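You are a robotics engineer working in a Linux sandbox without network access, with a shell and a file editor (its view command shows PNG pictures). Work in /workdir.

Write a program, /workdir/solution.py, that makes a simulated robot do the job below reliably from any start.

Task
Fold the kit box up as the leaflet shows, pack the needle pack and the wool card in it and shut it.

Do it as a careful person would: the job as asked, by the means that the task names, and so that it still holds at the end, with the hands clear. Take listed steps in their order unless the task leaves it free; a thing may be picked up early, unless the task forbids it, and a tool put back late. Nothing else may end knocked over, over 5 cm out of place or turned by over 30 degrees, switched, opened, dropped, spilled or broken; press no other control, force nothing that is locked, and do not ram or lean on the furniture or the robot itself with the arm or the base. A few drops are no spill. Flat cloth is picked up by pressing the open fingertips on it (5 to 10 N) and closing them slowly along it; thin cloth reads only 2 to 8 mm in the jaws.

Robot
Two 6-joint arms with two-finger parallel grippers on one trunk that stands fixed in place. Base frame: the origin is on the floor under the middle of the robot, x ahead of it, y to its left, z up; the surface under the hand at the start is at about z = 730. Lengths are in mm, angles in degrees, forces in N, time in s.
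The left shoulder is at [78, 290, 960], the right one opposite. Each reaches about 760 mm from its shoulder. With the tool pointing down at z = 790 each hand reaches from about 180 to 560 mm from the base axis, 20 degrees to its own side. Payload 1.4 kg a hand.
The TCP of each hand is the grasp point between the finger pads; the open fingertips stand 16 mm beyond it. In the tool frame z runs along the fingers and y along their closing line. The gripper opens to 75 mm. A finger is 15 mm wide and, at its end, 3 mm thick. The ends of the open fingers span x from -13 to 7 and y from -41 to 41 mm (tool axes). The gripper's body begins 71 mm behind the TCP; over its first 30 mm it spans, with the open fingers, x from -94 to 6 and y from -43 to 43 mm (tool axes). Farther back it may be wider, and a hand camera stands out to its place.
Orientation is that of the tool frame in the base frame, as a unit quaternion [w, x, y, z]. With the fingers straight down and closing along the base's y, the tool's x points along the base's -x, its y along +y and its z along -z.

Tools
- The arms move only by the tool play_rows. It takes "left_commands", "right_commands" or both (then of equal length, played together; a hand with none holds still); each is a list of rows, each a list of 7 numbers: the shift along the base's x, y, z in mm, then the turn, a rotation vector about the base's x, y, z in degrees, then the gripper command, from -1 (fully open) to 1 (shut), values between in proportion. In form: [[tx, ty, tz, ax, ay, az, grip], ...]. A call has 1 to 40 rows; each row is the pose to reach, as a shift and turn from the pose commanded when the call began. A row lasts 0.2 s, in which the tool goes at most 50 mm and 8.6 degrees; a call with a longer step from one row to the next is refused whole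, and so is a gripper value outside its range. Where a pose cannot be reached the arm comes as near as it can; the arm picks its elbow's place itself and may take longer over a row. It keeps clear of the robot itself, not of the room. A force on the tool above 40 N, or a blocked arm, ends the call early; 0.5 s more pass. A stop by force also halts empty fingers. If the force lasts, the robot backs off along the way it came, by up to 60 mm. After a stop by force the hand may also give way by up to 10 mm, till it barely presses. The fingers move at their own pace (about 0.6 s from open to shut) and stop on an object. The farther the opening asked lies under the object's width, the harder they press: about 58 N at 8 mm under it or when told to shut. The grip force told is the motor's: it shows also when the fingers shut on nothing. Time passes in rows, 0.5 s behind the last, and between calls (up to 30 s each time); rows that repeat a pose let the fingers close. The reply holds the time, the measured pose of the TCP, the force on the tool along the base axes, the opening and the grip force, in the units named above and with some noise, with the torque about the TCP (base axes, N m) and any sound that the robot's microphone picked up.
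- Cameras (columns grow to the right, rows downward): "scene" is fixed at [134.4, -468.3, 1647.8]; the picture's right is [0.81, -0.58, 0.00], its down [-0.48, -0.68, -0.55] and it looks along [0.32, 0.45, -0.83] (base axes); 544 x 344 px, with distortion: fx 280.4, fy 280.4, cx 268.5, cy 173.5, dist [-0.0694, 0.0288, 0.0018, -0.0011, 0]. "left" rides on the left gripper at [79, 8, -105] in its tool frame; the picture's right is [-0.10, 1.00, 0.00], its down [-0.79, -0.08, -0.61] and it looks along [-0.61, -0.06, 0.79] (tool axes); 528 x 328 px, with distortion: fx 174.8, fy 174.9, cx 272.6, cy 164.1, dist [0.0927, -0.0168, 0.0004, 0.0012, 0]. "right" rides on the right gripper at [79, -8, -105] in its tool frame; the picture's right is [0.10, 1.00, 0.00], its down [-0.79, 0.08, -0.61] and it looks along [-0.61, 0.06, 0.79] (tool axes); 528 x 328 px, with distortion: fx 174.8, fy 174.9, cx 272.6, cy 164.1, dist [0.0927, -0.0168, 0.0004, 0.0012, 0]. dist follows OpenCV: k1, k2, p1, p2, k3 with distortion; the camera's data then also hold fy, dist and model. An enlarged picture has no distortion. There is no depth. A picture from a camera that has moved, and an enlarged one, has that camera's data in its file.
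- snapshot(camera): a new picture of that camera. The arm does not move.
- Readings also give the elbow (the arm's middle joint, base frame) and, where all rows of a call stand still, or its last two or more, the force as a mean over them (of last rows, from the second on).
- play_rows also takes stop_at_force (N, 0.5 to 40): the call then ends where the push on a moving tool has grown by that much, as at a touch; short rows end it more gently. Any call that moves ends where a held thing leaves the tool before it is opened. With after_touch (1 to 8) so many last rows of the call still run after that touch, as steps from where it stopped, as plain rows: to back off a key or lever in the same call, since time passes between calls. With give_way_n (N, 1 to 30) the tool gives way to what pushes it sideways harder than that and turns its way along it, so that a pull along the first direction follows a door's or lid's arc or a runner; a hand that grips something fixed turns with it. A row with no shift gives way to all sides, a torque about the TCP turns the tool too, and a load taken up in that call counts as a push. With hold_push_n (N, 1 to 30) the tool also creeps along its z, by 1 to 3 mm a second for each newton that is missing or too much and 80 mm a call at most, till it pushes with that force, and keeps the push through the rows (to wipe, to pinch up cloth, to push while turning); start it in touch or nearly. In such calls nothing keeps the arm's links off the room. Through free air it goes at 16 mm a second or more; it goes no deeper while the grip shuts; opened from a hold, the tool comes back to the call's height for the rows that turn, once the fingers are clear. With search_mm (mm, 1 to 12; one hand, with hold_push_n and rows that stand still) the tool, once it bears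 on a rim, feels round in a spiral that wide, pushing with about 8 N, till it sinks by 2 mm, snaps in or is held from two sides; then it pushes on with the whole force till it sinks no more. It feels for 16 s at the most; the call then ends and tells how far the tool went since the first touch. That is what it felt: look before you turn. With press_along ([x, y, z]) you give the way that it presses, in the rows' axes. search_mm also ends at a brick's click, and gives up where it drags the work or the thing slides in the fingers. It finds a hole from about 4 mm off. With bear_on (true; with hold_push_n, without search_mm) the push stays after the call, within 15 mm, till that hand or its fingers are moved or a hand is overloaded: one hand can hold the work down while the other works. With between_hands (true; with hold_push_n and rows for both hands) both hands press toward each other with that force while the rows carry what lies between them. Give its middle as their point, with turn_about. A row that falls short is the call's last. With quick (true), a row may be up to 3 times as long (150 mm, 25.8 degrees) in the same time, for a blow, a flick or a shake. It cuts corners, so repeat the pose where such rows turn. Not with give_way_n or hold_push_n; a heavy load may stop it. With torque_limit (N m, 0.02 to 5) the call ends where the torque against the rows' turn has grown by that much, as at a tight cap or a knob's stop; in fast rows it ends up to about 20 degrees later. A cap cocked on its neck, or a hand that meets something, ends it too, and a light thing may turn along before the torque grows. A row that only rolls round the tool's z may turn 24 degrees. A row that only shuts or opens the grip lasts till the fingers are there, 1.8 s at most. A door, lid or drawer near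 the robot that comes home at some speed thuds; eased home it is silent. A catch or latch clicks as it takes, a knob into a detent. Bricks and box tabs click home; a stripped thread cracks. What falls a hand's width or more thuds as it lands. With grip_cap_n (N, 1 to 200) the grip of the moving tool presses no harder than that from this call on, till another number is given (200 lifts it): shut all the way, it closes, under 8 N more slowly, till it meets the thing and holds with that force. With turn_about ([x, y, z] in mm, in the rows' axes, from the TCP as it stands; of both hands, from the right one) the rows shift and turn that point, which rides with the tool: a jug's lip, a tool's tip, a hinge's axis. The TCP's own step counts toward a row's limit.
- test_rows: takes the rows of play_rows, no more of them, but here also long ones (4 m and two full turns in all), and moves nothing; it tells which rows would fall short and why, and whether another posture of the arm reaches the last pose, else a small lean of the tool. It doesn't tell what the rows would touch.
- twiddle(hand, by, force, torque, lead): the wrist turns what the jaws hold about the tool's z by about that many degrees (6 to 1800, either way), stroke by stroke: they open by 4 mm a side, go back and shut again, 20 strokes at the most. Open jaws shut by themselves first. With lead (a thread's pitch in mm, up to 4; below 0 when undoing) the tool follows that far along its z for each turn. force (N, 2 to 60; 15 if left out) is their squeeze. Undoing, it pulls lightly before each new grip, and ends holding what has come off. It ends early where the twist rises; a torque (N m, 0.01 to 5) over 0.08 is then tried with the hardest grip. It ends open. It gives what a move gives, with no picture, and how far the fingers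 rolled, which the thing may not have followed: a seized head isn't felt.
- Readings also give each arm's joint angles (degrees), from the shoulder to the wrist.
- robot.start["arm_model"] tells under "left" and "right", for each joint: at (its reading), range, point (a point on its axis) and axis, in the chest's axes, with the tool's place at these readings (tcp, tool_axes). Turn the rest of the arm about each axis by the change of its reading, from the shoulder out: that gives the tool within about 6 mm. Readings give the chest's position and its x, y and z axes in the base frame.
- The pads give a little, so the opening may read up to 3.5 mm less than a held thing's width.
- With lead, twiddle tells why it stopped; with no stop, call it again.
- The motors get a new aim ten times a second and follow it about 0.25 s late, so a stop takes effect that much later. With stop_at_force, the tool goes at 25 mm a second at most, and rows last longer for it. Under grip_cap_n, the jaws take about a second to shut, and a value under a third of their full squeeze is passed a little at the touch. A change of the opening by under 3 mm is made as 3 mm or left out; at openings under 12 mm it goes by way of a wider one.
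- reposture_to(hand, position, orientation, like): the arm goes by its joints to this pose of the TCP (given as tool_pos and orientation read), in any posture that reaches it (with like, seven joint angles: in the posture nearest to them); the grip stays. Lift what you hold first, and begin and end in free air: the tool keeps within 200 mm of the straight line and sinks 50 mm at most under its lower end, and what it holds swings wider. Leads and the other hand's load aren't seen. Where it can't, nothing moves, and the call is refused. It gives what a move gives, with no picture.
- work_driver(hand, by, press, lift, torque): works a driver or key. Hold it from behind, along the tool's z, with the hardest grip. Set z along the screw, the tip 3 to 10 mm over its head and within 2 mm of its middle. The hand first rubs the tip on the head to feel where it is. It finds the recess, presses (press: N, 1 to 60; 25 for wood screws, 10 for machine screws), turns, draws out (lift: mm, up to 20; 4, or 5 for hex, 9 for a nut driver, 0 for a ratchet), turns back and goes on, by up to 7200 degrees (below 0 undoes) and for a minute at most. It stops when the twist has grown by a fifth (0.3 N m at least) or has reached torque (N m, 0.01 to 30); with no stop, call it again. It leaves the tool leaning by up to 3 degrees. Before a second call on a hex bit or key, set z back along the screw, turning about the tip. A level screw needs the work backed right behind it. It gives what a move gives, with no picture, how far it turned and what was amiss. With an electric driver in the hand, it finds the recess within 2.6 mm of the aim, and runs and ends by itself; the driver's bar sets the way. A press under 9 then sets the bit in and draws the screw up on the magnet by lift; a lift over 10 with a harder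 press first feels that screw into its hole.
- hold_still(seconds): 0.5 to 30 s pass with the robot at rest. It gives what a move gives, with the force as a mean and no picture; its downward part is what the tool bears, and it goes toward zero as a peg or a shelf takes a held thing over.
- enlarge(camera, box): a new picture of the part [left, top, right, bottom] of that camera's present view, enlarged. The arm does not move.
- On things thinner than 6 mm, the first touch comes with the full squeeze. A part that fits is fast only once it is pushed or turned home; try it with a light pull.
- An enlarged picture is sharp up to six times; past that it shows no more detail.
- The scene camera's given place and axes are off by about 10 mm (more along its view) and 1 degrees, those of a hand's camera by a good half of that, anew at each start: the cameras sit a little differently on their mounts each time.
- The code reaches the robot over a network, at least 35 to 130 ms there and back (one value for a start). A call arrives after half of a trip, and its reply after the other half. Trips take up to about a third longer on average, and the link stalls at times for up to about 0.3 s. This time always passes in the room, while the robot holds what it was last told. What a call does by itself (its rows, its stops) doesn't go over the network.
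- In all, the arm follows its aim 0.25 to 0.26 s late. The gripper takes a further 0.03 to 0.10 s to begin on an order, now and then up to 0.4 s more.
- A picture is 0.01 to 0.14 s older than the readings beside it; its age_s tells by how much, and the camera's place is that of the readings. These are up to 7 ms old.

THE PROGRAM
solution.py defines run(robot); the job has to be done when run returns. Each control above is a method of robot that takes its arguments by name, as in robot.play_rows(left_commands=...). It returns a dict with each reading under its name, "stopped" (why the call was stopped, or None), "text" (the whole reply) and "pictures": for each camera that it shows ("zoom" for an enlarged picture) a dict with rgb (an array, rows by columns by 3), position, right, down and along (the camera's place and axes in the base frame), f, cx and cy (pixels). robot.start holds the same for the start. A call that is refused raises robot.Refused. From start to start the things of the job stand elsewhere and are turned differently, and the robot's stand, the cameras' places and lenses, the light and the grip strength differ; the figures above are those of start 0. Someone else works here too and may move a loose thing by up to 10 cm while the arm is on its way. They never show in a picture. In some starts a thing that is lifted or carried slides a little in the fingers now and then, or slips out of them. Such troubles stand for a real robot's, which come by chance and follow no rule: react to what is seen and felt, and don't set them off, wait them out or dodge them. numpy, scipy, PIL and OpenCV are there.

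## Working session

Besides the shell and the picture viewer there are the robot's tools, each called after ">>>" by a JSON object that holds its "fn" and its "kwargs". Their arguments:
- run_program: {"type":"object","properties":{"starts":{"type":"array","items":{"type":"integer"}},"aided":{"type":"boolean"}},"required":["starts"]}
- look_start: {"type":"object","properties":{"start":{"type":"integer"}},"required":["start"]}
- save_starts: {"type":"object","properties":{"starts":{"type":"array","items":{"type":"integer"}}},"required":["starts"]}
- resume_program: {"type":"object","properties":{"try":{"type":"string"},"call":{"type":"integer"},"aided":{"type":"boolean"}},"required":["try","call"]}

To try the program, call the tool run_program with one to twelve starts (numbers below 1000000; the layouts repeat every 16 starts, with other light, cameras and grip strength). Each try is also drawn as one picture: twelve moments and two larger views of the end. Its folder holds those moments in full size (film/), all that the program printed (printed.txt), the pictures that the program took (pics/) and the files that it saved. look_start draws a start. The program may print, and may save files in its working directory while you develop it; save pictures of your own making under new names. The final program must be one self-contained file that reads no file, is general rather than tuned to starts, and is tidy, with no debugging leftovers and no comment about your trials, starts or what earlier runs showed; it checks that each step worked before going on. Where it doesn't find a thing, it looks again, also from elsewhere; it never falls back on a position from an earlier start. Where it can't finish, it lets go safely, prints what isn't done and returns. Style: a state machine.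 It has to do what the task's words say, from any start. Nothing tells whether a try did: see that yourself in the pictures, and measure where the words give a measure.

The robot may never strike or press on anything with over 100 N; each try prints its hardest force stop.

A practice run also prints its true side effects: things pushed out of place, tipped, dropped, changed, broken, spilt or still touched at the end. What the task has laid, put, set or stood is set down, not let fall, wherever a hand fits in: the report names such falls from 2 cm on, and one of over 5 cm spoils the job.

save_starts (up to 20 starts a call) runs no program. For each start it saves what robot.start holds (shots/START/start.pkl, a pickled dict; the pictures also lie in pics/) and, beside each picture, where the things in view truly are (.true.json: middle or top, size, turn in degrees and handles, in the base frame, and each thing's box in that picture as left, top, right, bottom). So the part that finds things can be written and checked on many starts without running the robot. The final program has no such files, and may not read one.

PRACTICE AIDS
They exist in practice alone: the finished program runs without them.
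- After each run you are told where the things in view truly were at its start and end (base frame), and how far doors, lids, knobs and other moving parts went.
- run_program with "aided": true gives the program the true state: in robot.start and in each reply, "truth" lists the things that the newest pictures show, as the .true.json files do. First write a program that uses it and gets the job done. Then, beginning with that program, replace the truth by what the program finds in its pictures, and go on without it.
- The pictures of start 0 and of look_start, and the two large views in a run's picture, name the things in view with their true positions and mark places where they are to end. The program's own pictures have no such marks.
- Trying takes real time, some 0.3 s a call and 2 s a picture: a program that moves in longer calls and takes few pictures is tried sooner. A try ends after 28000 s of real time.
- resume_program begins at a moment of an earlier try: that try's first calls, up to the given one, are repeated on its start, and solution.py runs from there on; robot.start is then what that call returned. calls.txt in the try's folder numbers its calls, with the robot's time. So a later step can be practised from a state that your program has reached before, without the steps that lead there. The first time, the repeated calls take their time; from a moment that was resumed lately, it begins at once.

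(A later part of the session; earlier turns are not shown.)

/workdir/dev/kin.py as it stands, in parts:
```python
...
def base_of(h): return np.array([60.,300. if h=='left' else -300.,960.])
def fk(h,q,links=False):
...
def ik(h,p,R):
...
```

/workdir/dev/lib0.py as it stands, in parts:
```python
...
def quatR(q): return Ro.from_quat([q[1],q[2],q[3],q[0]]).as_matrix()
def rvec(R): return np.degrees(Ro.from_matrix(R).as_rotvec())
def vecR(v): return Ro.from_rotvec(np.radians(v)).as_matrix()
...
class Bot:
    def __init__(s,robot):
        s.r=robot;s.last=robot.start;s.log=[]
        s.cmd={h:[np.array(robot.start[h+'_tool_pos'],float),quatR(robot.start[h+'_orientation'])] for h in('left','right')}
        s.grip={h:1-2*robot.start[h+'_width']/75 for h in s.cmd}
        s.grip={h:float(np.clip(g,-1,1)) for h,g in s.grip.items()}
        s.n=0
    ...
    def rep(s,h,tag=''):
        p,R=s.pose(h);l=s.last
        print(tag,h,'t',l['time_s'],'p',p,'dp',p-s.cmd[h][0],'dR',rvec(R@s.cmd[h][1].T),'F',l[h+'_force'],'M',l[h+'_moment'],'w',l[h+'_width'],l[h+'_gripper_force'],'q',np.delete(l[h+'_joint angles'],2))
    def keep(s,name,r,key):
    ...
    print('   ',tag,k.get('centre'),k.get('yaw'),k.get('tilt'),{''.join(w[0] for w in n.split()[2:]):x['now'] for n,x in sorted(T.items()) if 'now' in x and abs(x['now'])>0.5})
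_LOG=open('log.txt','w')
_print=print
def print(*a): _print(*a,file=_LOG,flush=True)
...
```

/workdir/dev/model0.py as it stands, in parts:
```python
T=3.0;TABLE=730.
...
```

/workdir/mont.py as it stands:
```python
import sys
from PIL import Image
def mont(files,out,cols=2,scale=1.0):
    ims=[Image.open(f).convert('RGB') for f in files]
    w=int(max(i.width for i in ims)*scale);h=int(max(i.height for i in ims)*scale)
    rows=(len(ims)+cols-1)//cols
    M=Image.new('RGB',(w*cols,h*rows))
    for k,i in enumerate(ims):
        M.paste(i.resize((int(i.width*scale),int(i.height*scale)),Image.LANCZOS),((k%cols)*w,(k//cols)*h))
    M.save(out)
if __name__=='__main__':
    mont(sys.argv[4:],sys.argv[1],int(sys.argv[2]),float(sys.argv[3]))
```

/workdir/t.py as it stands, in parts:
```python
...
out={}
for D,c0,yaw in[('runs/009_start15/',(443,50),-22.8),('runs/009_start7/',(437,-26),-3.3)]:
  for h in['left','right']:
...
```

View /workdir/start0/pics/000_scene.png

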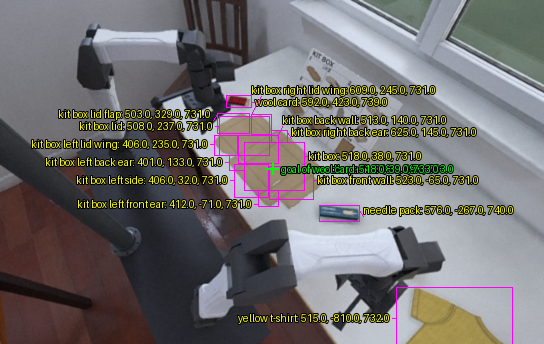

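```bash
cd /workdir && cat dev/e3.py dev/e4.py; ls shots/0 shots/0/pics; python3 -c "
import json,glob
f=glob.glob('shots/0/pics/*scene.true.json')[0]
print(open(f).read()[:5000])"; ls v runs/003_start9 | head -80
```

```text
def run(robot):
    b=Bot(robot)
    b.c0=np.array([443,50,730.]);b.B=rot(Z,-22.8)
    W=lambda u,v,z:b.c0+b.B@[u,v,z]
    h='left'
    b.go('right',[300,-250,950])
    R0=rot(Y,-2.5)@rot(Z,-90)@DOWN
    off=(0,37.5,16)
    b.tip(h,(-76,10,40),R0,75,off);b.go(h)
    dp,Q=b.calib(h,'l0');Qb=b.B.T@Q.T@b.B;dp=dp@b.B
    def L(u,z,a,w,**k): 
        b.tip(h,np.array((u,10,z))-dp,Qb@rot(Y,a)@R0,w,(0,off[1],16),**k);b.rep(h,(u,z,a,w))
    for a in(0,15,30,40): print(a,ik(h,W(-76,10,3)-b.B@rot(Y,a)@R0@off,b.B@rot(Y,a)@R0))
    L(-76,10,0,75);L(-76,-10,0,75);L(-76,-25,0,75)
    b.snap(h,'l1')
    off=(0,30,16)
    L(-76,-25,0,0,grip_cap_n=10);L(-76,-25,0,0)
    b.snap(h,'l2')
    for a in(4,8,12,16,20,25,30,35,40): L(-76,-25,a,0)
    b.snap(h,'l3');b.zoomat(W(-100,0,30),130,'a1')
    L(-76,-25,40,75);L(-76,30,40,75)
    tshow(b,'',b.zoomat(W(-100,0,30),130,'a2'))
    tshow(b,'',robot.hold_still(seconds=10))
def run(robot):
    b=Bot(robot);T=truth(b,robot.start) if 'truth' in robot.start else None
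    c0=np.array(T['kit box']['centre'],float);rng=np.random.default_rng(1)
    for h,s in(('left',1),('right',-1)): b.go(h,[250,480*s,960],DOWN,75)
    for h,s in(('left',1),('right',-1)):
        k=0
        while k<22:
            R=rot(X,rng.uniform(-35,35))@rot(Y,rng.uniform(-40,20))@rot(Z,rng.uniform(-150,150))@DOWN
            look=R@np.array([-.4,0,.92]);
            if look[2]>-.7: continue
            cam=c0+[rng.uniform(-60,60),rng.uniform(-90,90),0]-look*rng.uniform(230,330)
            p=cam-R@[79,0,-105]
            if p[2]<800 or p[0]>c0[0]+60 or p[0]<260 or (p+R@WT)[0]>c0[0]+80: continue
            path=b.path(h,[(p,R,0 if k%4==3 else 75)])
            if min(margin(h,a,Q) for a,Q,_ in path)<8: continue
            qs=np.array([ik(h,a,Q)[0] for a,Q,_ in path])
            if len(qs)>1 and abs(np.diff(qs,axis=0)).max()>25: continue
            b.play({h:path+path[-1:]*2});b.snap(h,f'{h}{k:02d}');k+=1
        b.go(h,[300,250*s,960],DOWN,75);b.go(h,[250,480*s,960],DOWN,75)
shots/0:
pics
start.pkl

shots/0/pics:
000_left.json
000_left.png
000_left.true.json
000_right.json
000_right.png
000_right.true.json
000_scene.json
000_scene.png
000_scene.true.json
{"time_s": 0.0, "things": [{"name": "kit box", "centre": [518.0, 38.0, 731.0], "size": [173.0, 153.0, 3.0], "yaw": 3.0, "tilt": 0, "foot_top_z": [730.0, 733.0], "box": [244, 142, 304, 190]}, {"name": "needle pack", "centre": [576.0, -267.0, 740.0], "size": [135.0, 36.0, 20.0], "yaw": -43.0, "tilt": 0, "foot_top_z": [730.0, 750.0], "box": [319, 205, 359, 221]}, {"name": "kit box inside", "top": [518.0, 39.0, 733.0], "size": [146.0, 116.0], "yaw": 3.0}, {"name": "wool card", "centre": [592.0, 423.0, 739.0], "size": [110.0, 51.0, 18.0], "yaw": 131.0, "tilt": 0, "foot_top_z": [730.0, 748.0], "box": [226, 95, 251,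 107]}, {"name": "kit box left back ear", "centre": [401.0, 133.0, 731.0], "handles": [[410.0, 156.0, 731.0]], "moves": "turns", "axis": [1.0, 0.05, 0.0], "pivot": [402.0, 105.0, 731.0], "now": 0.0, "shut_open": [90.0, 0.0], "box": [229, 155, 244, 170]}, {"name": "kit box left lid wing", "centre": [406.0, 235.0, 731.0], "handles": [[390.0, 246.0, 731.0]], "moves": "turns", "axis": [-0.05, 1.0, 0.0], "pivot": [426.0, 232.0, 731.0], "now": 0.0, "shut_open": [90.0, 0.0], "box": [214, 135, 237, 155]}, {"name": "kit box left side", "centre": [406.0, 32.0, 731.0], "moves": "turns", "axis": [-0.05, 1.0, 0.0], "pivot": [432.0, 33.0, 731.0], "now": -0.0, "shut_open": [90.0, 0.0], "box": [234, 164, 268, 197]}, {"name": "thread reel", "centre": [627.0, -540.0, 751.0], "size": [32.0, 32.0, 42.0], "yaw": -90.0, "tilt": 0, "foot_top_z": [730.0, 772.0]}, {"name": "kit box back wall", "centre": [513.0, 140.0, 731.0], "moves": "turns", "axis": [1.0, 0.05, 0.0], "pivot": [514.0, 114.0, 731.0], "now": -0.0, "shut_open": [90.0, 0.0], "box": [238, 135, 278, 163]}, {"name": "kit box lid", "centre": [508.0, 237.0, 731.0], "moves": "turns", "axis": [1.0, 0.05, 0.0], "pivot": [512.0, 165.0, 731.0], "now": 0.0, "shut_open": [90.0, 0.0], "box": [219, 116, 269, 155]}, {"name": "kit box left front ear", "centre": [412.0, -71.0, 731.0], "handles": [[423.0, -93.0, 731.0]], "moves": "turns", "axis": [-1.0, -0.05, 0.0], "pivot": [409.0, -41.0, 731.0], "now": -0.0, "shut_open": [90.0, 0.0], "box": [258, 190, 278, 206]}, {"name": "kit box lid flap", "centre": [503.0, 329.0, 731.0], "handles": [[502.0, 343.0, 731.0]], "moves": "turns", "axis": [1.0, 0.05, 0.0], "pivot": [504.0, 308.0, 731.0], "now": 0.0, "shut_open": [90.0, 0.0], "box": [217, 113, 249, 133]}, {"name": "yellow t-shirt", "centre": [515.0, -810.0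, 732.0], "corners": [[603.0, -1019.0, 733.0], [603.0, -601.0, 733.0], [333.0, -676.0, 735.0], [333.0, -945.0, 732.0]], "top_z": 738.0, "own_corners": [[333.0, -945.0, 732.0], [333.0, -676.0, 735.0], [603.0, -601.0, 733.0], [603.0, -1019.0, 733.0]], "lies_open": 1.0, "neck": [676.0, -810.0, 732.0], "box": [396, 287, 512, 353]}, {"name": "kit box front wall", "centre": [523.0, -65.0, 731.0], "moves": "turns", "axis": [-1.0, -0.05, 0.0], "pivot": [522.0, -39.0, 731.0], "now": -0.0, "shut_open": [90.0, 0.0], "box": [269, 166, 313, 199]}, {"name": "kit box right lid wing", "centre": [609.0, 245.0, 731.0], "handles": [[624.0, 258.0, 731.0]], "moves": "turns", "axis": [0.05, -1.0, 0.0], "pivot": [590.0, 241.0, 731.0], "now": 0.0, "shut_open": [90.0, 0.0], "box": [251, 114, 271, 134]}, {"name": "kit box right back ear", "centre": [625.0, 145.0, 731.0], "handles": [[619.0, 167.0, 731.0]], "moves": "turns", "axis": [1.0, 0.05, 0.0], "pivot": [627.0, 116.0, 731.0], "now": 0.0, "shut_open": [90.0, 0.0], "box": [271, 130, 287, 142]}]}
runs/003_start9:
all.pkl
all.png
calls.txt
film
film.png
g0.pkl
g0.png
g1.pkl
g1.png
g2.pkl
g2.png
g3.pkl
g3.png
g4.pkl
g4.png
h0.pkl
h0.png
h1.pkl
h1.png
h2.pkl
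h2.png
h3.pkl
h3.png
h4.pkl
h4.png
pics
printed.txt
solution.py

v:
a.png
b.png
fh0.png
fh1.png
fh2.png
fh3.png
fh4.png
fh5.png
fh6.png
fh7.png
fhz.png
fhz2.png
rect.png
```

View /workdir/runs/003_start9/all.png

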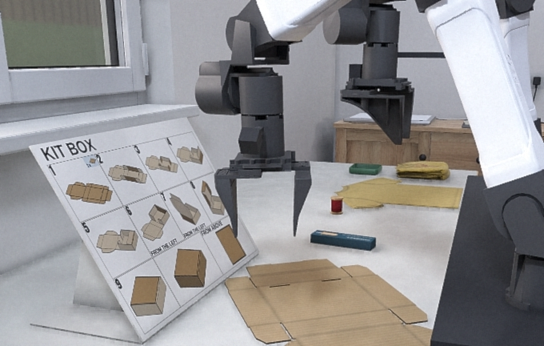

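```bash
cd /workdir && ls runs/002_start6 && python3 -c "
from PIL import Image
import glob
for f in sorted(glob.glob('runs/002_start6/*.png')+glob.glob('runs/003_start9/*.png')): print(f,Image.open(f).size)"
```

```text
blank.png
calls.txt
film
film.png
leaf_a.png
leaf_all.png
leaf_b.png
leaf_c.png
leaf_d.png
pics
printed.txt
solution.py
runs/002_start6/blank.png (544, 346)
runs/002_start6/film.png (1280, 1000)
runs/002_start6/leaf_a.png (544, 346)
runs/002_start6/leaf_all.png (544, 346)
runs/002_start6/leaf_b.png (544, 346)
runs/002_start6/leaf_c.png (544, 346)
runs/002_start6/leaf_d.png (544, 346)
runs/003_start9/all.png (544, 346)
runs/003_start9/film.png (1280, 1000)
runs/003_start9/g0.png (544, 346)
runs/003_start9/g1.png (544, 346)
runs/003_start9/g2.png (544, 346)
runs/003_start9/g3.png (544, 346)
runs/003_start9/g4.png (544, 346)
runs/003_start9/h0.png (528, 328)
runs/003_start9/h1.png (528, 328)
runs/003_start9/h2.png (528, 328)
runs/003_start9/h3.png (528, 328)
runs/003_start9/h4.png (528, 328)
```

```bash
cd /workdir && cat > t3.py <<'EOF'
import sys
exec(open('dev/lib0.py').read().replace("open('log.txt','w')","open('/dev/null','w')"));print=_print
exec(open('dev/kin.py').read())
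np.set_printoptions(precision=2,suppress=True,linewidth=200)
def jac(h,q):
    p,R=fk(h,q);J=np.zeros((6,6))
    for i in range(6):
        d=np.zeros(6);d[i]=1e-3;p2,R2=fk(h,q+d);J[:3,i]=(p2-p)/np.radians(1e-3)/1000;J[3:,i]=rvec(R2@R.T)/1e-3
    return J
for run in ['009_start15','009_start7','008_start15']:
    L=pickle.load(open(f'runs/{run}/log.pkl','rb'));prev={}
    print(run)
    for l in L[:26]:
        for h,(p,R,g) in l['cmd'].items():
            q=np.delete(l[h+'_joint angles'],2);pm=np.array(l[h+'_tool_pos']);Rm=quatR(l[h+'_orientation'])
            qc=ik(h,p,R)[0];qm=ik(h,pm,Rm)[0];tau=jac(h,q).T@np.r_[l[h+'_force'],l[h+'_moment']]
            if h in prev: print(h[0],np.sign(qc-prev[h]).astype(int),qc-qm,tau)
            prev[h]=qc
EOF
python3 t3.py | cut -c1-150
```

```text
009_start15
l [ 1  1 -1 -1 -1  1] [ 0.04  1.26 -1.76  0.58 -0.58  0.08] [ 0.26  0.18  0.47  0.28 -0.   -0.02]
l [ 1 -1  1 -1  1  1] [-0.01  0.11 -1.04  1.03  0.26  0.18] [ 0.15 -0.04  0.26  0.24 -0.07 -0.03]
l [-1  1 -1  1 -1 -1] [ 0.15  0.32  0.25 -0.3  -0.49 -0.12] [ 0.24  0.32  0.64  0.51 -0.04  0.08]
l [-1 -1  1  1  1  1] [ 0.04 -0.48 -0.04  0.11 -0.35  0.41] [-0.07  0.18  0.34  0.21  0.05 -0.02]
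l [ 1 -1  1 -1  1 -1] [ 0.32 -1.65  1.77 -1.23  0.61 -0.02] [-0.32  0.06 -0.38 -0.36  0.16 -0.03]
l [-1 -1  1 -1 -1  1] [-0.43 -0.89  0.63 -0.55 -0.41  0.22] [-0.   -0.48 -0.75 -0.36 -0.06  0.05]
l [ 1  1  1 -1  1 -1] [ 0.14 -0.94  0.8  -0.73  0.47 -0.6 ] [-0.09  0.06 -0.19 -0.14 -0.02 -0.05]
l [-1  1 -1  1 -1  1] [-0.26  0.96 -0.9   0.44 -0.49  0.55] [-0.01  0.55  0.96  0.62  0.05  0.  ]
l [ 1 -1  1 -1  1  1] [ 0.34 -0.69  0.27 -0.07  0.59  0.76] [ 0.07 -0.4  -0.86 -0.52 -0.04  0.07]
l [-1  1 -1  1 -1 -1] [-0.24  0.38 -0.25  0.11 -0.44 -0.34] [ 0.25 -0.01  0.34  0.31 -0.12  0.09]
l [ 1  1 -1 -1  1  1] [ 0.14  1.47 -1.93  0.94  0.8   0.32] [-0.11  0.39  0.74  0.44 -0.1   0.08]
l [-1 -1  1 -1 -1  1] [-0.   -0.85  0.74 -0.65 -0.16  0.72] [ 0.29 -0.48 -0.96 -0.59  0.09 -0.1 ]
l [-1  1 -1  1 -1 -1] [-0.37  0.61 -0.61  0.29 -0.29 -0.44] [ 0.2   0.21  0.56  0.41 -0.17  0.11]
l [ 1 -1  1 -1  1  1] [ 0.22 -0.78  0.53 -0.56  0.52  0.42] [ 0.15  0.04 -0.32 -0.17 -0.14 -0.08]
l [-1  1 -1  1 -1  1] [-0.2  -0.34  0.   -0.01 -0.3   0.61] [ 0.26 -0.22 -0.19 -0.06 -0.13  0.05]
l [-1 -1  1 -1 -1  1] [-0.16 -0.87  0.33 -0.25 -0.34  0.52] [ 0.16  0.15 -0.33 -0.25  0.01  0.03]
l [ 1  1 -1  1  1 -1] [ 0.39  0.57 -0.59  0.62  0.73 -0.02] [ 0.    0.19  0.23  0.1  -0.01 -0.01]
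l [ 1  1 -1  1  1  1] [ 0.02  0.81 -1.06  0.66  0.63  0.06] [-0.15  0.53  0.97  0.6   0.04 -0.11]
l [-1 -1  1 -1  1 -1] [-0.08 -1.24  1.18 -1.05 -0.53 -0.38] [ 0.22  0.21 -0.01 -0.09 -0.13 -0.03]
l [-1 -1  1 -1 -1  1] [-0.14 -0.84  0.78 -0.52 -0.2   0.24] [ 0.01 -0.04 -0.35 -0.27 -0.02  0.04]
l [-1  1 -1  1 -1 -1] [-0.32  0.18  0.04  0.08  0.15 -0.34] [-0.09  0.36  0.67  0.39  0.04  0.1 ]
l [ 1 -1  1 -1  1  1] [ 0.28 -1.3   0.99 -0.46  0.52  0.35] [-0.22 -0.16 -0.33 -0.19  0.13 -0.02]
l [-1 -1 -1  1  1 -1] [-0.2  -0.74 -0.1  -0.11  0.52 -0.08] [-0.06  0.16  0.31  0.12 -0.01  0.01]
l [-1  1 -1  1 -1 -1] [-0.2   0.27 -0.76  0.34 -0.55 -0.32] [ 0.02 -0.12  0.25  0.32 -0.03  0.08]
009_start7
l [ 1  1 -1 -1 -1  1] [ 0.4   0.39  0.13 -1.05 -0.35  0.77] [-0.11 -0.01  0.28  0.25  0.05 -0.04]
l [ 1  1 -1  1  1 -1] [ 0.29  0.87 -0.67 -0.09  0.7  -0.68] [ 0.1   0.27  0.38  0.35 -0.06  0.06]
l [-1 -1  1  1 -1  1] [-0.2  -0.95  0.37  0.24 -0.33  0.4 ] [-0.42 -0.1  -0.54 -0.53  0.15  0.  ]
l [ 1 -1  1 -1  1 -1] [ 0.07 -0.74  0.57 -0.58  0.46 -0.59] [ 0.2  -0.57 -0.7  -0.35 -0.09  0.06]
l [-1 -1  1 -1 -1  1] [-0.11 -0.97  0.58 -0.31 -0.1   0.55] [-0.27 -0.06 -0.45 -0.32  0.15  0.01]
l [ 1  1  1 -1  1 -1] [ 0.19 -0.79  0.56 -0.63  0.52 -0.4 ] [ 0.23  0.09 -0.34 -0.29 -0.18  0.  ]
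l [-1  1 -1  1 -1  1] [-0.06  0.74 -0.57  0.22 -0.31  0.25] [ 0.01  0.36  0.68  0.53  0.02 -0.03]
l [ 1 -1  1 -1  1  1] [ 0.2  -1.05  0.53  0.27  0.47  0.32] [ 0.25 -0.1  -0.22 -0.15 -0.11  0.03]
l [-1 -1  1  1 -1 -1] [-0.23  0.43 -0.23 -0.04 -0.38 -0.63] [ 0.26  0.12  0.72  0.63 -0.1   0.08]
l [ 1  1 -1  1  1  1] [ 0.1   1.29 -1.24  0.39  0.55  0.39] [-0.1   0.23  0.71  0.66 -0.03  0.01]
l [-1  1 -1  1 -1 -1] [-0.12  0.42  0.11 -0.13 -0.29 -0.41] [-0.25  0.18  0.61  0.62  0.05  0.14]
l [ 1 -1  1 -1  1  1] [-0.01 -1.18  0.76 -0.57  0.41  0.16] [ 0.09  0.13 -0.18 -0.12 -0.1  -0.04]
l [-1  1 -1  1 -1  1] [-0.09 -0.98  0.52 -0.49 -0.35  0.3 ] [-0.21 -0.12 -0.46 -0.36  0.09  0.05]
l [-1 -1  1 -1 -1  1] [-0.06 -0.99  0.65 -0.52 -0.28  0.32] [ 0.05  0.23 -0.26 -0.23  0.11 -0.  ]
l [ 1  1 -1  1  1 -1] [ 0.3   0.97 -1.03  0.66  0.68 -0.32] [ 0.05  0.38  0.78  0.52 -0.04 -0.05]
l [ 1  1 -1  1  1  1] [ 0.18  0.89 -0.74  0.46  0.48  0.52] [-0.13  0.31  0.91  0.82 -0.01 -0.16]
l [-1 -1  1 -1  1 -1] [-0.26 -1.14  0.85 -0.76 -0.51 -0.74] [ 0.39 -0.04 -0.56 -0.44 -0.08 -0.11]
l [-1 -1  1 -1 -1  1] [-0.08 -0.69  0.28 -0.12  0.24  0.15] [-0.3  -0.05 -0.13 -0.1   0.12 -0.02]
l [-1  1 -1  1 -1 -1] [-0.3   0.65 -0.55  0.51 -0.17 -0.54] [ 0.01  0.2   0.72  0.52 -0.02  0.1 ]
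l [ 1  1  1 -1  1  1] [ 0.26 -0.02  0.26 -0.09  0.51  0.28] [-0.02 -0.18 -0.56 -0.35 -0.06  0.06]
l [ 1  1 -1  1  1 -1] [ 0.29  0.54 -0.11 -0.24  0.7  -0.62] [-0.54  0.23  0.75  0.58  0.12  0.  ]
l [-1 -1  1 -1 -1 -1] [-0.01 -0.57  0.32  0.51 -0.56 -0.61] [-0.05  0.2  -0.17 -0.27  0.08 -0.02]
l [-1 -1  1  1  1  1] [-0.1  -0.88  0.63  0.02  0.74  0.59] [ 0.39 -0.08 -0.31 -0.21 -0.27  0.06]
l [-1  1 -1  1  0 -1] [-0.24  0.21 -0.36 -0.1  -0.05 -0.47] [ 0.    0.02  0.34  0.28 -0.03  0.03]
008_start15
l [0 0 0 0 0 0] [ 0.1   0.56  0.62 -1.06  0.39 -0.28] [ 0.06 -0.15 -0.13 -0.03 -0.04 -0.  ]
l [ 1  1  1 -1  1  1] [ 0.22  1.39  0.58 -1.95 -0.11  0.23] [ 0.05 -1.82 -1.2  -0.07  0.16 -0.08]
l [ 0  1  1 -1  0  0] [-0.07  4.51  0.79 -5.3  -0.6   0.06] [ 0.46 -5.22 -1.7   1.16  0.28  0.05]
l [ 0  1 -1 -1  0  0] [-0.26  6.27  1.78 -9.   -1.28 -0.3 ] [ 0.8  -8.03 -2.84  1.56  0.39  0.12]
l [-1  1 -1  1 -1 -1] [-0.96  5.94  1.57 -9.25 -2.41 -1.09] [ 1.12 -7.6  -2.44  1.18  0.65  0.14]
l [0 0 0 0 0 0] [-0.93  5.88  1.69 -9.17 -2.5  -1.05] [ 1.9  -7.12 -1.49  1.27  0.4   0.35]
l [-1  1 -1  1 -1 -1] [-1.4   5.45  1.11 -7.77 -3.53 -1.25] [ 1.72 -7.37 -2.2   1.04  0.67  0.08]
l [-1  1 -1  1 -1 -1] [-1.22  5.1   1.06 -7.26 -3.33 -0.81] [ 1.32 -6.63 -1.6   1.42  0.67  0.17]
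l [-1  1 -1  1 -1 -1] [-1.13  4.78  0.94 -6.71 -3.25 -0.68] [ 1.73 -6.   -1.74  1.16  0.21  0.02]
l [-1  1 -1  1 -1 -1] [-0.94  4.33  1.12 -6.54 -2.89 -0.54] [ 0.79 -5.58 -1.76  1.09  0.44  0.09]
l [-1  1 -1  1 -1 -1] [-0.46  3.63  1.67 -5.51 -2.28 -0.9 ] [ 0.64 -5.28 -2.03  1.    0.26  0.13]
l [-1  1 -1  1 -1 -1] [-0.28  3.51  0.85 -3.5  -2.27 -1.  ] [ 0.13 -3.78 -1.2   1.04  0.32  0.22]
l [-1  1 -1  1 -1 -1] [-0.31  3.02  0.67 -2.54 -2.22 -0.74] [-0.17 -2.88 -1.35  0.44  0.3   0.09]
l [-1  1 -1  1 -1 -1] [-0.28  2.24  0.46 -1.57 -1.62 -0.65] [-0.17 -1.47 -0.01  1.01  0.1   0.17]
l [-1  1 -1  1 -1 -1] [-0.16  4.7  -2.26  4.49 -1.48 -2.32] [-0.15 -3.12  0.93  3.2   0.08  0.52]
l [0 0 0 0 0 0] [-0.26  6.63 -0.98  4.56 -0.81 -4.81] [ 0.31 -7.2  -0.58  3.92  0.19  0.84]
l [ 0 -1  1  1  0  0] [-0.28  0.58 -1.26 10.76 -1.06 -2.92] [ 0.72 -7.2  -3.34  0.59  0.04  0.31]
```

```bash
cd /workdir && cat t2.py; python3 mont.py v/a.png 4 0.6 $(for i in 0 1 2 3 4 5 6 7 8 9 10 11 12 13 14 15; do echo shots/$i/pics/000_scene.png; done)
```

```text
for f in['lib0','kin','model0']: exec(open(f'dev/{f}.py').read())
print=_print
np.set_printoptions(precision=2)
from scipy.optimize import least_squares
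out=pickle.load(open('cal.pkl','rb'))
def grav(h,q):
    def U(q):
        p,R,S,E,J,W=fk(h,q,True)
        return 9.81e-3*(1.3*((S+E)/2)[2]+1.0*((E+J)/2)[2]+0.45*J[2]+0.4*W[2]+0.7*(W+R[:,2]*70)[2])
    return np.array([(U(q+.01*e)-U(q-.01*e))/np.radians(.02) for e in np.eye(6)])
for (D,h),L in out.items():
    log=pickle.load(open(D+'log.pkl','rb'))
    for i,l in enumerate(L):
        m=[e for e in log if h in e['cmd'] and np.allclose(e[h+'_tool_pos'],l['p'])][0]
        l['lag']=ik(h,*m['cmd'][h][:2])[0]-l['q'];l['dir']=np.sign(l['q']-L[i-1]['q'])
    L=[l for l in L[1:] if l['e']<.4 and l['n']>150]
    if D.endswith('15/') and h=='left':
        for l in L[:8]: print(l['lag'],l['dir'])
    G=[grav(h,l['q']) for l in L]
    def res(z,mode):
        o=[]
        for l,g in zip(L,G):
            dq=z[:6].copy();dq[5]=0;q=np.radians(l['q']);e=z[12:18]
            if mode=='dir': dq+=e*l['dir']
            if mode=='lag': dq+=e*l['lag']
            if mode=='gain': dq+=e*(q-np.radians([0,40,90,40,90,0]))
            if mode=='sin': dq+=e*np.sin(q)+z[18:24]*np.cos(q)
            p0,R0=fk(h,l['q']);p1,R1=fk(h,l['q']+dq)
            if mode=='base': p1=vecR(e[3:])@(p1-base_of(h))+base_of(h)+e[:3];R1=vecR(e[3:])@R1
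            c=l['c'];A=np.array([c['right'],c['down'],c['along']]).T
            cp=p1+R1@(l['R'].T@(c['position']-l['p'])+z[6:9])+l['p']-p0;cA=R1@vecR(z[9:12])@R0.T@A
            tp=c['position']+l['x'][:3];tA=vecR(l['x'][3:])@A
            v=np.array([0,0,150.])
            o.append(np.r_[cp+cA@v-tp-tA@v,rvec(cA@tA.T)*3])
        return np.r_[np.ravel(o),z*0.05]
    for mode in(0,'dir','lag','gain','sin','base'):
        r=least_squares(res,np.zeros(24),args=(mode,));e=r.fun[:-24].reshape(-1,6)
        print(D[-8:],h,len(L),mode,'rms',np.sqrt((e**2).mean(0))/[1,1,1,3,3,3],'dq',r.x[:5],r.x[12:18] if mode else r.x[6:12])
```

View /workdir/v/a.png

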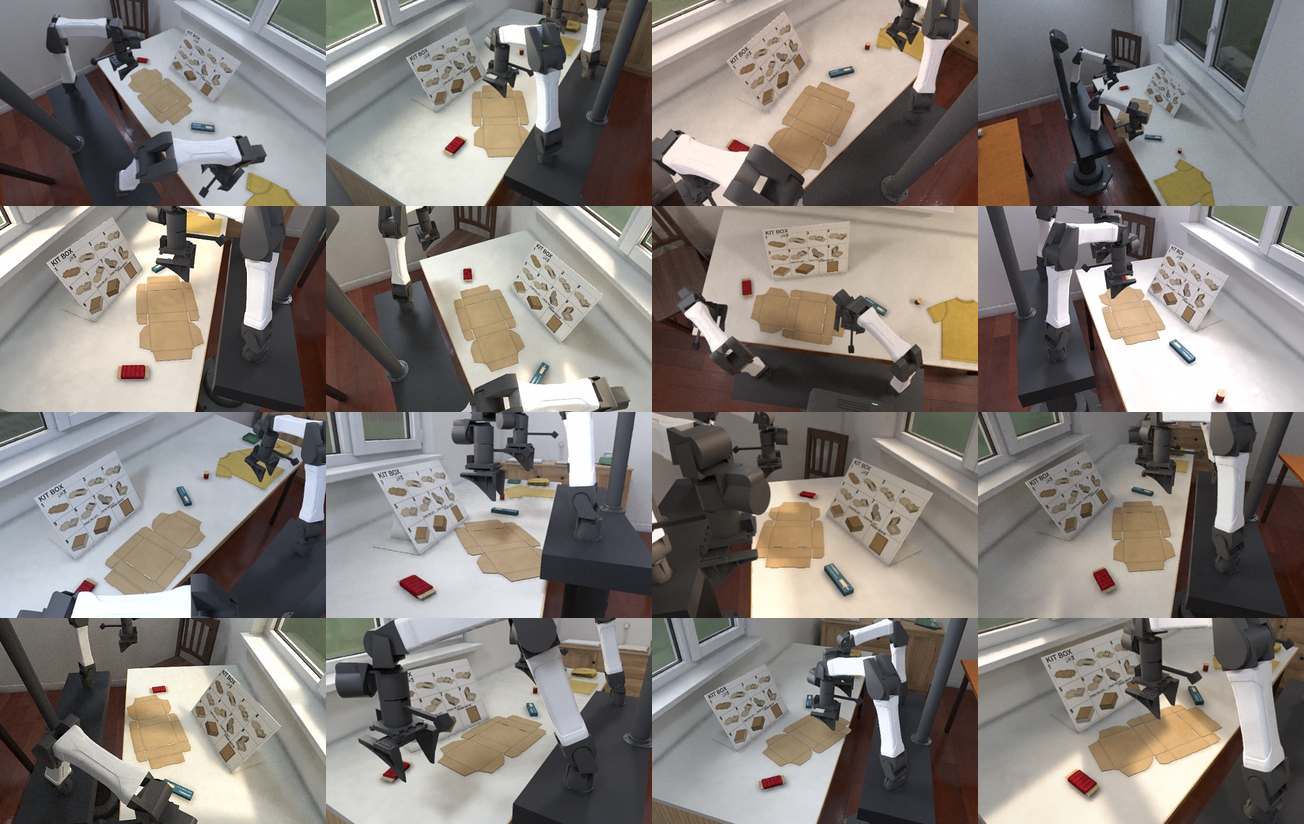

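```bash
cd /workdir && cat > t2.py <<'EOF'
for f in['lib0','kin','model0']: exec(open(f'dev/{f}.py').read())
print=_print
np.set_printoptions(precision=2)
from scipy.optimize import least_squares
out=pickle.load(open('cal.pkl','rb'))
def grav(h,q):
    def U(q):
        p,R,S,E,J,W=fk(h,q,True)
        return 9.81e-3*(1.3*((S+E)/2)[2]+1.0*((E+J)/2)[2]+0.45*J[2]+0.4*W[2]+0.7*(W+R[:,2]*70)[2])
    return np.array([(U(q+.01*e)-U(q-.01*e))/np.radians(.02) for e in np.eye(6)])
for (D,h),L in out.items():
    log=pickle.load(open(D+'log.pkl','rb'))
    for i,l in enumerate(L):
        m=[e for e in log if h in e['cmd'] and np.allclose(e[h+'_tool_pos'],l['p'])][0]
        l['lag']=ik(h,*m['cmd'][h][:2])[0]-l['q'];l['dir']=np.sign(l['q']-L[i-1]['q'])
    L=[l for l in L[1:] if l['e']<.4 and l['n']>150]
    G=[grav(h,l['q']) for l in L]
    def res(z,mode):
        o=[]
        for l,g in zip(L,G):
            dq=z[:6].copy();dq[5]=0;q=np.radians(l['q']);e=z[12:18]
            if 'd' in mode: dq+=z[18:24]*l['dir']*np.array([1,0,0,0,0,1])
            if 'D' in mode: dq+=z[18:24]*l['dir']
            if 'l' in mode: dq+=z[18:24]*np.tanh(l['lag']*5)
            if 'g' in mode: dq+=z[24:30]*g
            if 's' in mode: dq+=z[30:36]*np.tanh(g*5)*np.array([0,0,0,1,1,0])
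            if 'k' in mode: dq+=z[30:36]*(q-np.radians([0,40,90,40,90,0]))
            p0,R0=fk(h,l['q']);p1,R1=fk(h,l['q']+dq)
            if 'b' in mode: p1=vecR(e[3:])@(p1-base_of(h))+base_of(h)+e[:3];R1=vecR(e[3:])@R1
            if 't' in mode: p1=p1+e[:3]
            c=l['c'];A=np.array([c['right'],c['down'],c['along']]).T
            cp=p1+R1@(l['R'].T@(c['position']-l['p'])+z[6:9])+l['p']-p0;cA=R1@vecR(z[9:12])@R0.T@A
            tp=c['position']+l['x'][:3];tA=vecR(l['x'][3:])@A
            v=np.array([0,0,250.])
            o.append(np.r_[cp+cA@v-tp-tA@v,rvec(cA@tA.T)*3])
        return np.r_[np.ravel(o),z*0.05]
    for mode in('','g','gt','b','bd','gd','gtd','gtD','gtl','gtds','gtdk','bdk','bdg'):
        r=least_squares(res,np.zeros(36),args=(mode,));e=r.fun[:-36].reshape(-1,6)
        print(D[-8:],h[0],len(L),mode.ljust(4),np.sqrt((e**2).mean(0))/[1,1,1,3,3,3],'dq',r.x[:5],*[r.x[a:a+6] for a in(12,18,24,30) if abs(r.x[a:a+6]).max()>.01 and len(mode)>2])
EOF
python3 t2.py
```

```text
start15/ l 21      [1.9  2.92 2.24 0.29 0.46 0.23] dq [-2.17  0.69 -0.6   3.06 -2.31]
start15/ l 21 g    [1.48 2.29 2.1  0.45 0.3  0.23] dq [-2.19  0.94  0.02  2.99 -2.38]
start15/ l 21 gt   [1.19 1.33 2.11 0.32 0.33 0.2 ] dq [-0.92 -3.06  2.83  3.55 -2.26]
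start15/ l 21 b    [0.87 1.   0.93 0.21 0.2  0.17] dq [-0.24  0.95  1.09  2.64 -3.19]
start15/ l 21 bd   [0.65 0.85 0.92 0.2  0.2  0.11] dq [-0.32  0.98  0.75  2.82 -3.2 ]
start15/ l 21 gd   [1.37 1.87 2.08 0.43 0.33 0.23] dq [-2.24  1.48 -0.27  2.81 -2.39]
start15/ l 21 gtd  [1.08 1.14 2.09 0.32 0.32 0.16] dq [-1.07 -2.38  2.28  3.59 -2.28] [ 13.09   1.   -12.2   -0.     0.    -0.  ] [-0.14  0.    0.    0.    0.   -0.08] [ 0.   -0.14  0.29 -0.52  1.35  0.  ]
start15/ l 21 gtD  [0.93 1.1  1.95 0.31 0.33 0.17] dq [-1.07 -2.68  2.16  3.76 -2.23] [ 12.73   0.89 -12.89   0.     0.     0.  ] [-0.16 -0.14 -0.07 -0.14 -0.02 -0.08] [-0.   -0.17  0.29 -0.35  1.48  0.  ]
start15/ l 21 gtl  [1.04 1.1  1.9  0.32 0.32 0.18] dq [-0.92 -2.62  2.21  3.42 -2.22] [ 13.11   1.77 -10.83  -0.    -0.    -0.  ] [-0.17 -0.14  0.03  0.11  0.05 -0.1 ] [ 0.   -0.18  0.26 -0.63  1.1   0.  ]
start15/ l 21 gtds [0.95 1.16 2.1  0.31 0.32 0.17] dq [-1.06 -2.19  2.55  3.44 -2.26] [ 12.99   1.01 -11.58   0.     0.    -0.  ] [-0.15 -0.   -0.   -0.    0.   -0.08] [-0.   -0.13  0.34  0.27  2.35  0.  ] [-0.    0.    0.   -0.38 -0.25  0.  ]
start15/ l 21 gtdk [1.04 1.1  2.08 0.32 0.31 0.18] dq [-0.79  1.84 -0.49  3.82 -2.26] [ 12.69   1.84 -11.92   0.     0.    -0.  ] [-0.13  0.    0.   -0.   -0.   -0.13] [ 0.    0.24 -0.25  0.89 -1.49 -0.  ] [-0.31  2.69  0.03 -0.95  1.3   0.05]
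start15/ l 21 bdk  [0.66 0.8  0.93 0.19 0.2  0.11] dq [-0.29  0.92  0.93  2.97 -3.17] [12.81  4.25 -6.8   0.33 -1.95  0.31] [-0.13 -0.    0.    0.   -0.   -0.  ] [-0.02 -0.06 -0.31 -0.44 -0.32 -0.  ]
start15/ l 21 bdg  [0.67 0.8  0.9  0.18 0.21 0.1 ] dq [-0.3   0.9   0.5   2.91 -3.16] [12.38  4.52 -5.98  0.22 -2.08  0.31] [-0.12  0.   -0.   -0.    0.   -0.01] [ 0.   -0.03 -0.05 -0.5  -1.16  0.  ]
start15/ r 21      [0.94 1.16 1.28 0.2  0.37 0.31] dq [ 0.2  -0.31  0.73 -0.62  1.27]
start15/ r 21 g    [0.84 1.05 1.17 0.2  0.37 0.32] dq [ 0.21 -1.28  0.61 -0.64  1.29]
start15/ r 21 gt   [0.82 1.01 1.09 0.2  0.36 0.3 ] dq [-0.19 -1.71  0.45 -0.17  1.25]
start15/ r 21 b    [0.9  1.11 0.73 0.17 0.29 0.27] dq [ 0.11  0.51  0.57 -0.67  0.74]
start15/ r 21 bd   [0.9  0.71 0.68 0.16 0.29 0.2 ] dq [ 0.14  0.42  0.35 -0.57  0.77]
start15/ r 21 gd   [0.91 0.65 1.18 0.19 0.36 0.25] dq [ 0.22 -0.9   0.38 -0.71  1.32]
start15/ r 21 gtd  [0.89 0.61 1.11 0.2  0.35 0.23] dq [-0.12 -0.99 -0.03 -0.22  1.28] [-2.96  1.13 -2.53 -0.    0.    0.  ] [-0.11 -0.    0.   -0.   -0.   -0.08] [ 0.   -0.08 -0.01 -0.81  0.25  0.  ]
start15/ r 21 gtD  [0.8  0.58 1.1  0.2  0.35 0.23] dq [-0.09 -1.03  0.15 -0.05  1.3 ] [-2.8   0.99 -3.26  0.    0.   -0.  ] [-0.14 -0.02 -0.06 -0.11 -0.06 -0.07] [-0.   -0.08  0.05 -0.56  0.38  0.  ]
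start15/ r 21 gtl  [0.69 0.85 1.04 0.18 0.36 0.23] dq [-0.26 -1.   -0.17 -0.08  1.26] [-3.28  1.74 -3.59  0.    0.    0.  ] [-0.18  0.03  0.03 -0.07  0.03 -0.06] [ 0.   -0.07 -0.01 -0.69  0.15  0.  ]
start15/ r 21 gtds [0.88 0.61 1.11 0.2  0.34 0.23] dq [-0.13 -1.1   0.1  -0.2   1.27] [-2.87  1.22 -2.82  0.    0.    0.  ] [-0.11  0.   -0.   -0.    0.   -0.08] [ 0.   -0.08  0.02 -0.75  1.14  0.  ] [-0.   -0.    0.   -0.04 -0.25  0.  ]
start15/ r 21 gtdk [0.81 0.6  0.96 0.19 0.33 0.22] dq [ 0.15  7.25 -2.76 -2.17  1.33] [-4.12  0.01  6.9   0.    0.   -0.  ] [-0.09 -0.   -0.   -0.   -0.   -0.03] [ 0.    0.61 -0.63 -1.87 -6.69 -0.  ] [-0.33  3.97  0.33  1.34  3.21 -0.09]
start15/ r 21 bdk  [0.85 0.63 0.67 0.14 0.29 0.18] dq [ 0.17 -0.21  0.48 -0.19  0.8 ] [ 0.14  0.38 -3.82 -0.41 -0.73  0.18] [-0.11  0.    0.    0.   -0.    0.01] [-0.11  0.18 -0.23 -0.36  0.01 -0.13]
start15/ r 21 bdg  [0.82 0.56 0.7  0.15 0.29 0.2 ] dq [ 0.1   0.08 -0.24 -0.45  0.79] [-1.16 -0.31 -1.52 -0.15 -1.    0.12] [-0.12  0.   -0.   -0.    0.   -0.08] [-0.   -0.03 -0.1  -0.62 -0.46  0.  ]
_start7/ l 21      [0.81 1.44 1.5  0.31 0.39 0.28] dq [ 0.91 -0.59  1.11 -1.66  1.92]
_start7/ l 21 g    [0.84 1.35 1.42 0.31 0.37 0.28] dq [ 0.93 -1.39  1.69 -1.65  1.92]
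_start7/ l 21 gt   [0.9  1.17 1.19 0.26 0.24 0.21] dq [ 0.08 -2.53  1.35 -0.36  1.8 ]
_start7/ l 21 b    [0.74 1.21 0.63 0.18 0.19 0.18] dq [ 0.2   0.44  0.37 -1.35  1.22]
_start7/ l 21 bd   [0.58 0.92 0.61 0.17 0.17 0.09] dq [ 0.23  0.46  0.01 -1.18  1.3 ]
_start7/ l 21 gd   [0.7  1.1  1.43 0.32 0.35 0.2 ] dq [ 0.92 -0.96  1.22 -1.76  1.97]
_start7/ l 21 gtd  [0.76 0.89 1.2  0.25 0.21 0.14] dq [ 0.16 -1.71  0.64 -0.45  1.85] [ -5.38  -3.14 -10.2   -0.    -0.    -0.  ] [-0.13  0.    0.   -0.    0.   -0.14] [-0.   -0.09  0.18 -0.6   1.01  0.  ]
_start7/ l 21 gtD  [0.69 0.91 1.17 0.25 0.21 0.14] dq [ 0.15 -1.79  0.47 -0.23  1.85] [ -5.31  -3.31 -11.48  -0.     0.    -0.  ] [-0.16 -0.02 -0.06 -0.1  -0.09 -0.14] [-0.   -0.09  0.16 -0.39  1.51  0.  ]
_start7/ l 21 gtl  [0.78 0.85 1.15 0.25 0.22 0.14] dq [ 0.18 -2.02  0.89 -0.53  1.85] [ -4.96  -3.41 -10.1    0.    -0.    -0.  ] [-0.21 -0.07 -0.03  0.01 -0.02 -0.14] [ 0.   -0.11  0.2  -0.63  1.08  0.  ]
_start7/ l 21 gtds [0.7  0.87 1.2  0.23 0.2  0.14] dq [ 0.17 -1.61  0.8  -0.49  1.84] [ -5.4  -3.  -10.1   0.    0.    0. ] [-0.14 -0.    0.    0.    0.   -0.13] [-0.   -0.08  0.22 -0.03  5.9  -0.  ] [-0.   -0.    0.   -0.32 -1.21  0.  ]
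_start7/ l 21 gtdk [0.78 0.86 1.16 0.24 0.21 0.14] dq [ 0.34 -4.46  0.98  0.01  1.86] [ -6.11  -2.7  -12.29   0.    -0.    -0.  ] [-0.12 -0.    0.   -0.   -0.   -0.17] [ 0.   -0.37  0.36 -0.59 -2.89 -0.  ] [-0.27 -1.8   0.05 -0.09  1.75  0.03]
_start7/ l 21 bdk  [0.61 0.86 0.6  0.16 0.16 0.08] dq [ 0.33  0.07 -0.27 -0.84  1.33] [-5.28 -0.93 -6.04  0.42 -0.8  -0.32] [-0.12  0.   -0.   -0.   -0.   -0.09] [-0.31  0.05 -0.11 -0.24  0.13  0.01]
_start7/ l 21 bdg  [0.62 0.85 0.6  0.16 0.16 0.09] dq [ 0.21 -0.53  0.3  -0.86  1.34] [-4.85 -1.5  -6.23  0.28 -0.95 -0.21] [-0.13  0.    0.   -0.    0.   -0.07] [-0.   -0.05  0.07 -0.45 -0.05  0.  ]
_start7/ r 20      [1.05 1.92 1.72 0.24 0.56 0.31] dq [ 0.29 -0.34  0.82 -1.01  1.02]
_start7/ r 20 g    [0.94 1.7  1.73 0.28 0.55 0.29] dq [ 0.28 -1.23  0.37 -1.07  1.02]
_start7/ r 20 gt   [0.82 1.57 1.52 0.23 0.46 0.23] dq [-0.32 -1.62  0.13 -0.11  0.94]
_start7/ r 20 b    [0.82 1.7  1.09 0.25 0.36 0.25] dq [ 0.05  1.33 -0.46 -0.27  0.48]
_start7/ r 20 bd   [0.8  1.61 1.03 0.23 0.36 0.18] dq [ 0.05  1.26 -0.74 -0.11  0.58]
_start7/ r 20 gd   [0.87 1.63 1.71 0.3  0.54 0.22] dq [ 0.24 -0.72 -0.19 -1.15  1.07]
_start7/ r 20 gtd  [0.84 1.44 1.41 0.23 0.44 0.15] dq [-0.28 -0.78 -0.73 -0.09  0.99] [-5.94  0.07 -6.69  0.    0.    0.  ] [-0.16 -0.   -0.   -0.    0.   -0.04] [ 0.   -0.05 -0.02 -0.55  0.77  0.  ]
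_start7/ r 20 gtD  [0.77 1.45 1.4  0.22 0.43 0.15] dq [-0.29 -0.95 -0.81 -0.19  0.98] [-5.93  0.23 -6.3   0.   -0.    0.  ] [-0.17 -0.09 -0.04  0.01 -0.03 -0.04] [-0.   -0.08 -0.05 -0.64  0.89  0.  ]
_start7/ r 20 gtl  [0.84 1.21 1.39 0.22 0.42 0.17] dq [-0.03 -0.64 -1.03 -0.09  1.03] [-5.11 -0.88 -7.22 -0.    0.    0.  ] [-0.35 -0.05  0.03  0.01 -0.14 -0.02] [ 0.   -0.05 -0.06 -0.33  1.28  0.  ]
_start7/ r 20 gtds [0.8  1.38 1.21 0.24 0.41 0.16] dq [-0.4  -0.2   1.24 -0.33  1.  ] [-7.45  0.38 -4.08 -0.    0.    0.  ] [-0.15  0.   -0.   -0.    0.   -0.08] [ 0.   -0.04  0.44  1.94  3.19  0.  ] [-0.    0.    0.   -1.1  -0.65  0.  ]
_start7/ r 20 gtdk [0.83 1.34 1.29 0.25 0.38 0.17] dq [ 0.56  3.34 -3.17 -0.5   1.06] [-7.23 -1.63 -4.44 -0.   -0.   -0.  ] [-0.1   0.   -0.   -0.   -0.    0.04] [ -0.     0.25  -0.4   -0.45 -12.05  -0.  ] [-1.06  1.88  0.39  0.48  5.74 -0.14]
_start7/ r 20 bdk  [0.77 1.48 1.08 0.17 0.32 0.16] dq [ 0.18 -0.19 -0.21  0.36  0.45] [ -2.45   0.17 -11.7   -0.23  -1.12   0.19] [-0.09  0.    0.    0.    0.    0.01] [-0.36  0.2  -0.48 -0.74  0.06 -0.17]
_start7/ r 20 bdg  [0.69 1.4  1.04 0.17 0.33 0.18] dq [-0.    1.08 -1.31 -0.12  0.45] [-4.78 -0.38 -7.01  0.58 -2.09 -0.  ] [-0.1  -0.   -0.   -0.   -0.   -0.09] [-0.   -0.05 -0.17 -0.98 -1.38  0.  ]
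```

```bash
cd /workdir && python3 - <<'EOF'
import pickle,numpy as np,cv2
from PIL import Image
ims=[]
for f in ['runs/009_start15/left02','runs/009_start15/left03','runs/009_start7/right05','runs/009_start7/right07']:
    d=pickle.load(open(f+'.pkl','rb'));c=d['pic']
    ims.append(cv2.resize(c['rgb'],None,fx=1.3,fy=1.3,interpolation=cv2.INTER_CUBIC))
print({k:v for k,v in c.items() if k!='rgb'});print(d['r']['text'][:300]);print(d['last']['text'])
Image.fromarray(np.vstack([np.hstack(ims[:2]),np.hstack(ims[2:])])).save('v/a.png')
EOF
```

```text
{'position': array([ 346.1, -116.8,  930. ]), 'right': array([-0.79  , -0.1374, -0.5974]), 'down': array([-0.3439,  0.9061,  0.2464]), 'along': array([ 0.5075,  0.4001, -0.7631]), 'f': 174.8, 'cx': 272.6, 'cy': 164.1, 'fy': 174.9, 'dist': array([ 0.0927, -0.0168,  0.0004,  0.0012,  0.    ]), 'model': 'radial', 'age_s': 0.028}
taken
time_s: 118.7
left_tool_pos: [249.9, 479.0, 960.6]
left_orientation: [0.0, -0.003, 1.0, 0.0]
left_force: [0.1, -1.4, -0.5]
left_mean force: [-0.82, -0.72, -0.3]
left_moment: [0.02, -0.01, 0.02]
left_width: 74.9
left_gripper_force: 0.0
left_joint angles: [-37.5, 5.1, 0.0, 103.7, 71.2, 90.0, -37.2]
left_elbow: [94.0, 326.0, 1223.0]
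right_tool_pos: [414.2, -64.8, 828.8]
right_orientation: [0.148, -0.648, 0.676, -0.318]
right_force: [-1.2, -1.0, 0.5]
right_mean force: [-1.09, -1.46, 0.37]
right_moment: [0.01, 0.01, -0.04]
right_width: 0.0
right_gripper_force: 41.7
right_joint angles: [51.0, 39.0, 0.0, 101.0, 25.1, 128.7, -41.9]
right_elbow: [177.1, -156.0, 1165.2]
right joints allow a turn about the tool's z of: [160.0, -70.0]
chest position: [-0.0, -0.1, 959.9]
chest axes: [[1.0, 0.0, 0.0], [0.0, 1.0, 0.0], [0.0, 0.0, 1.0]]
```

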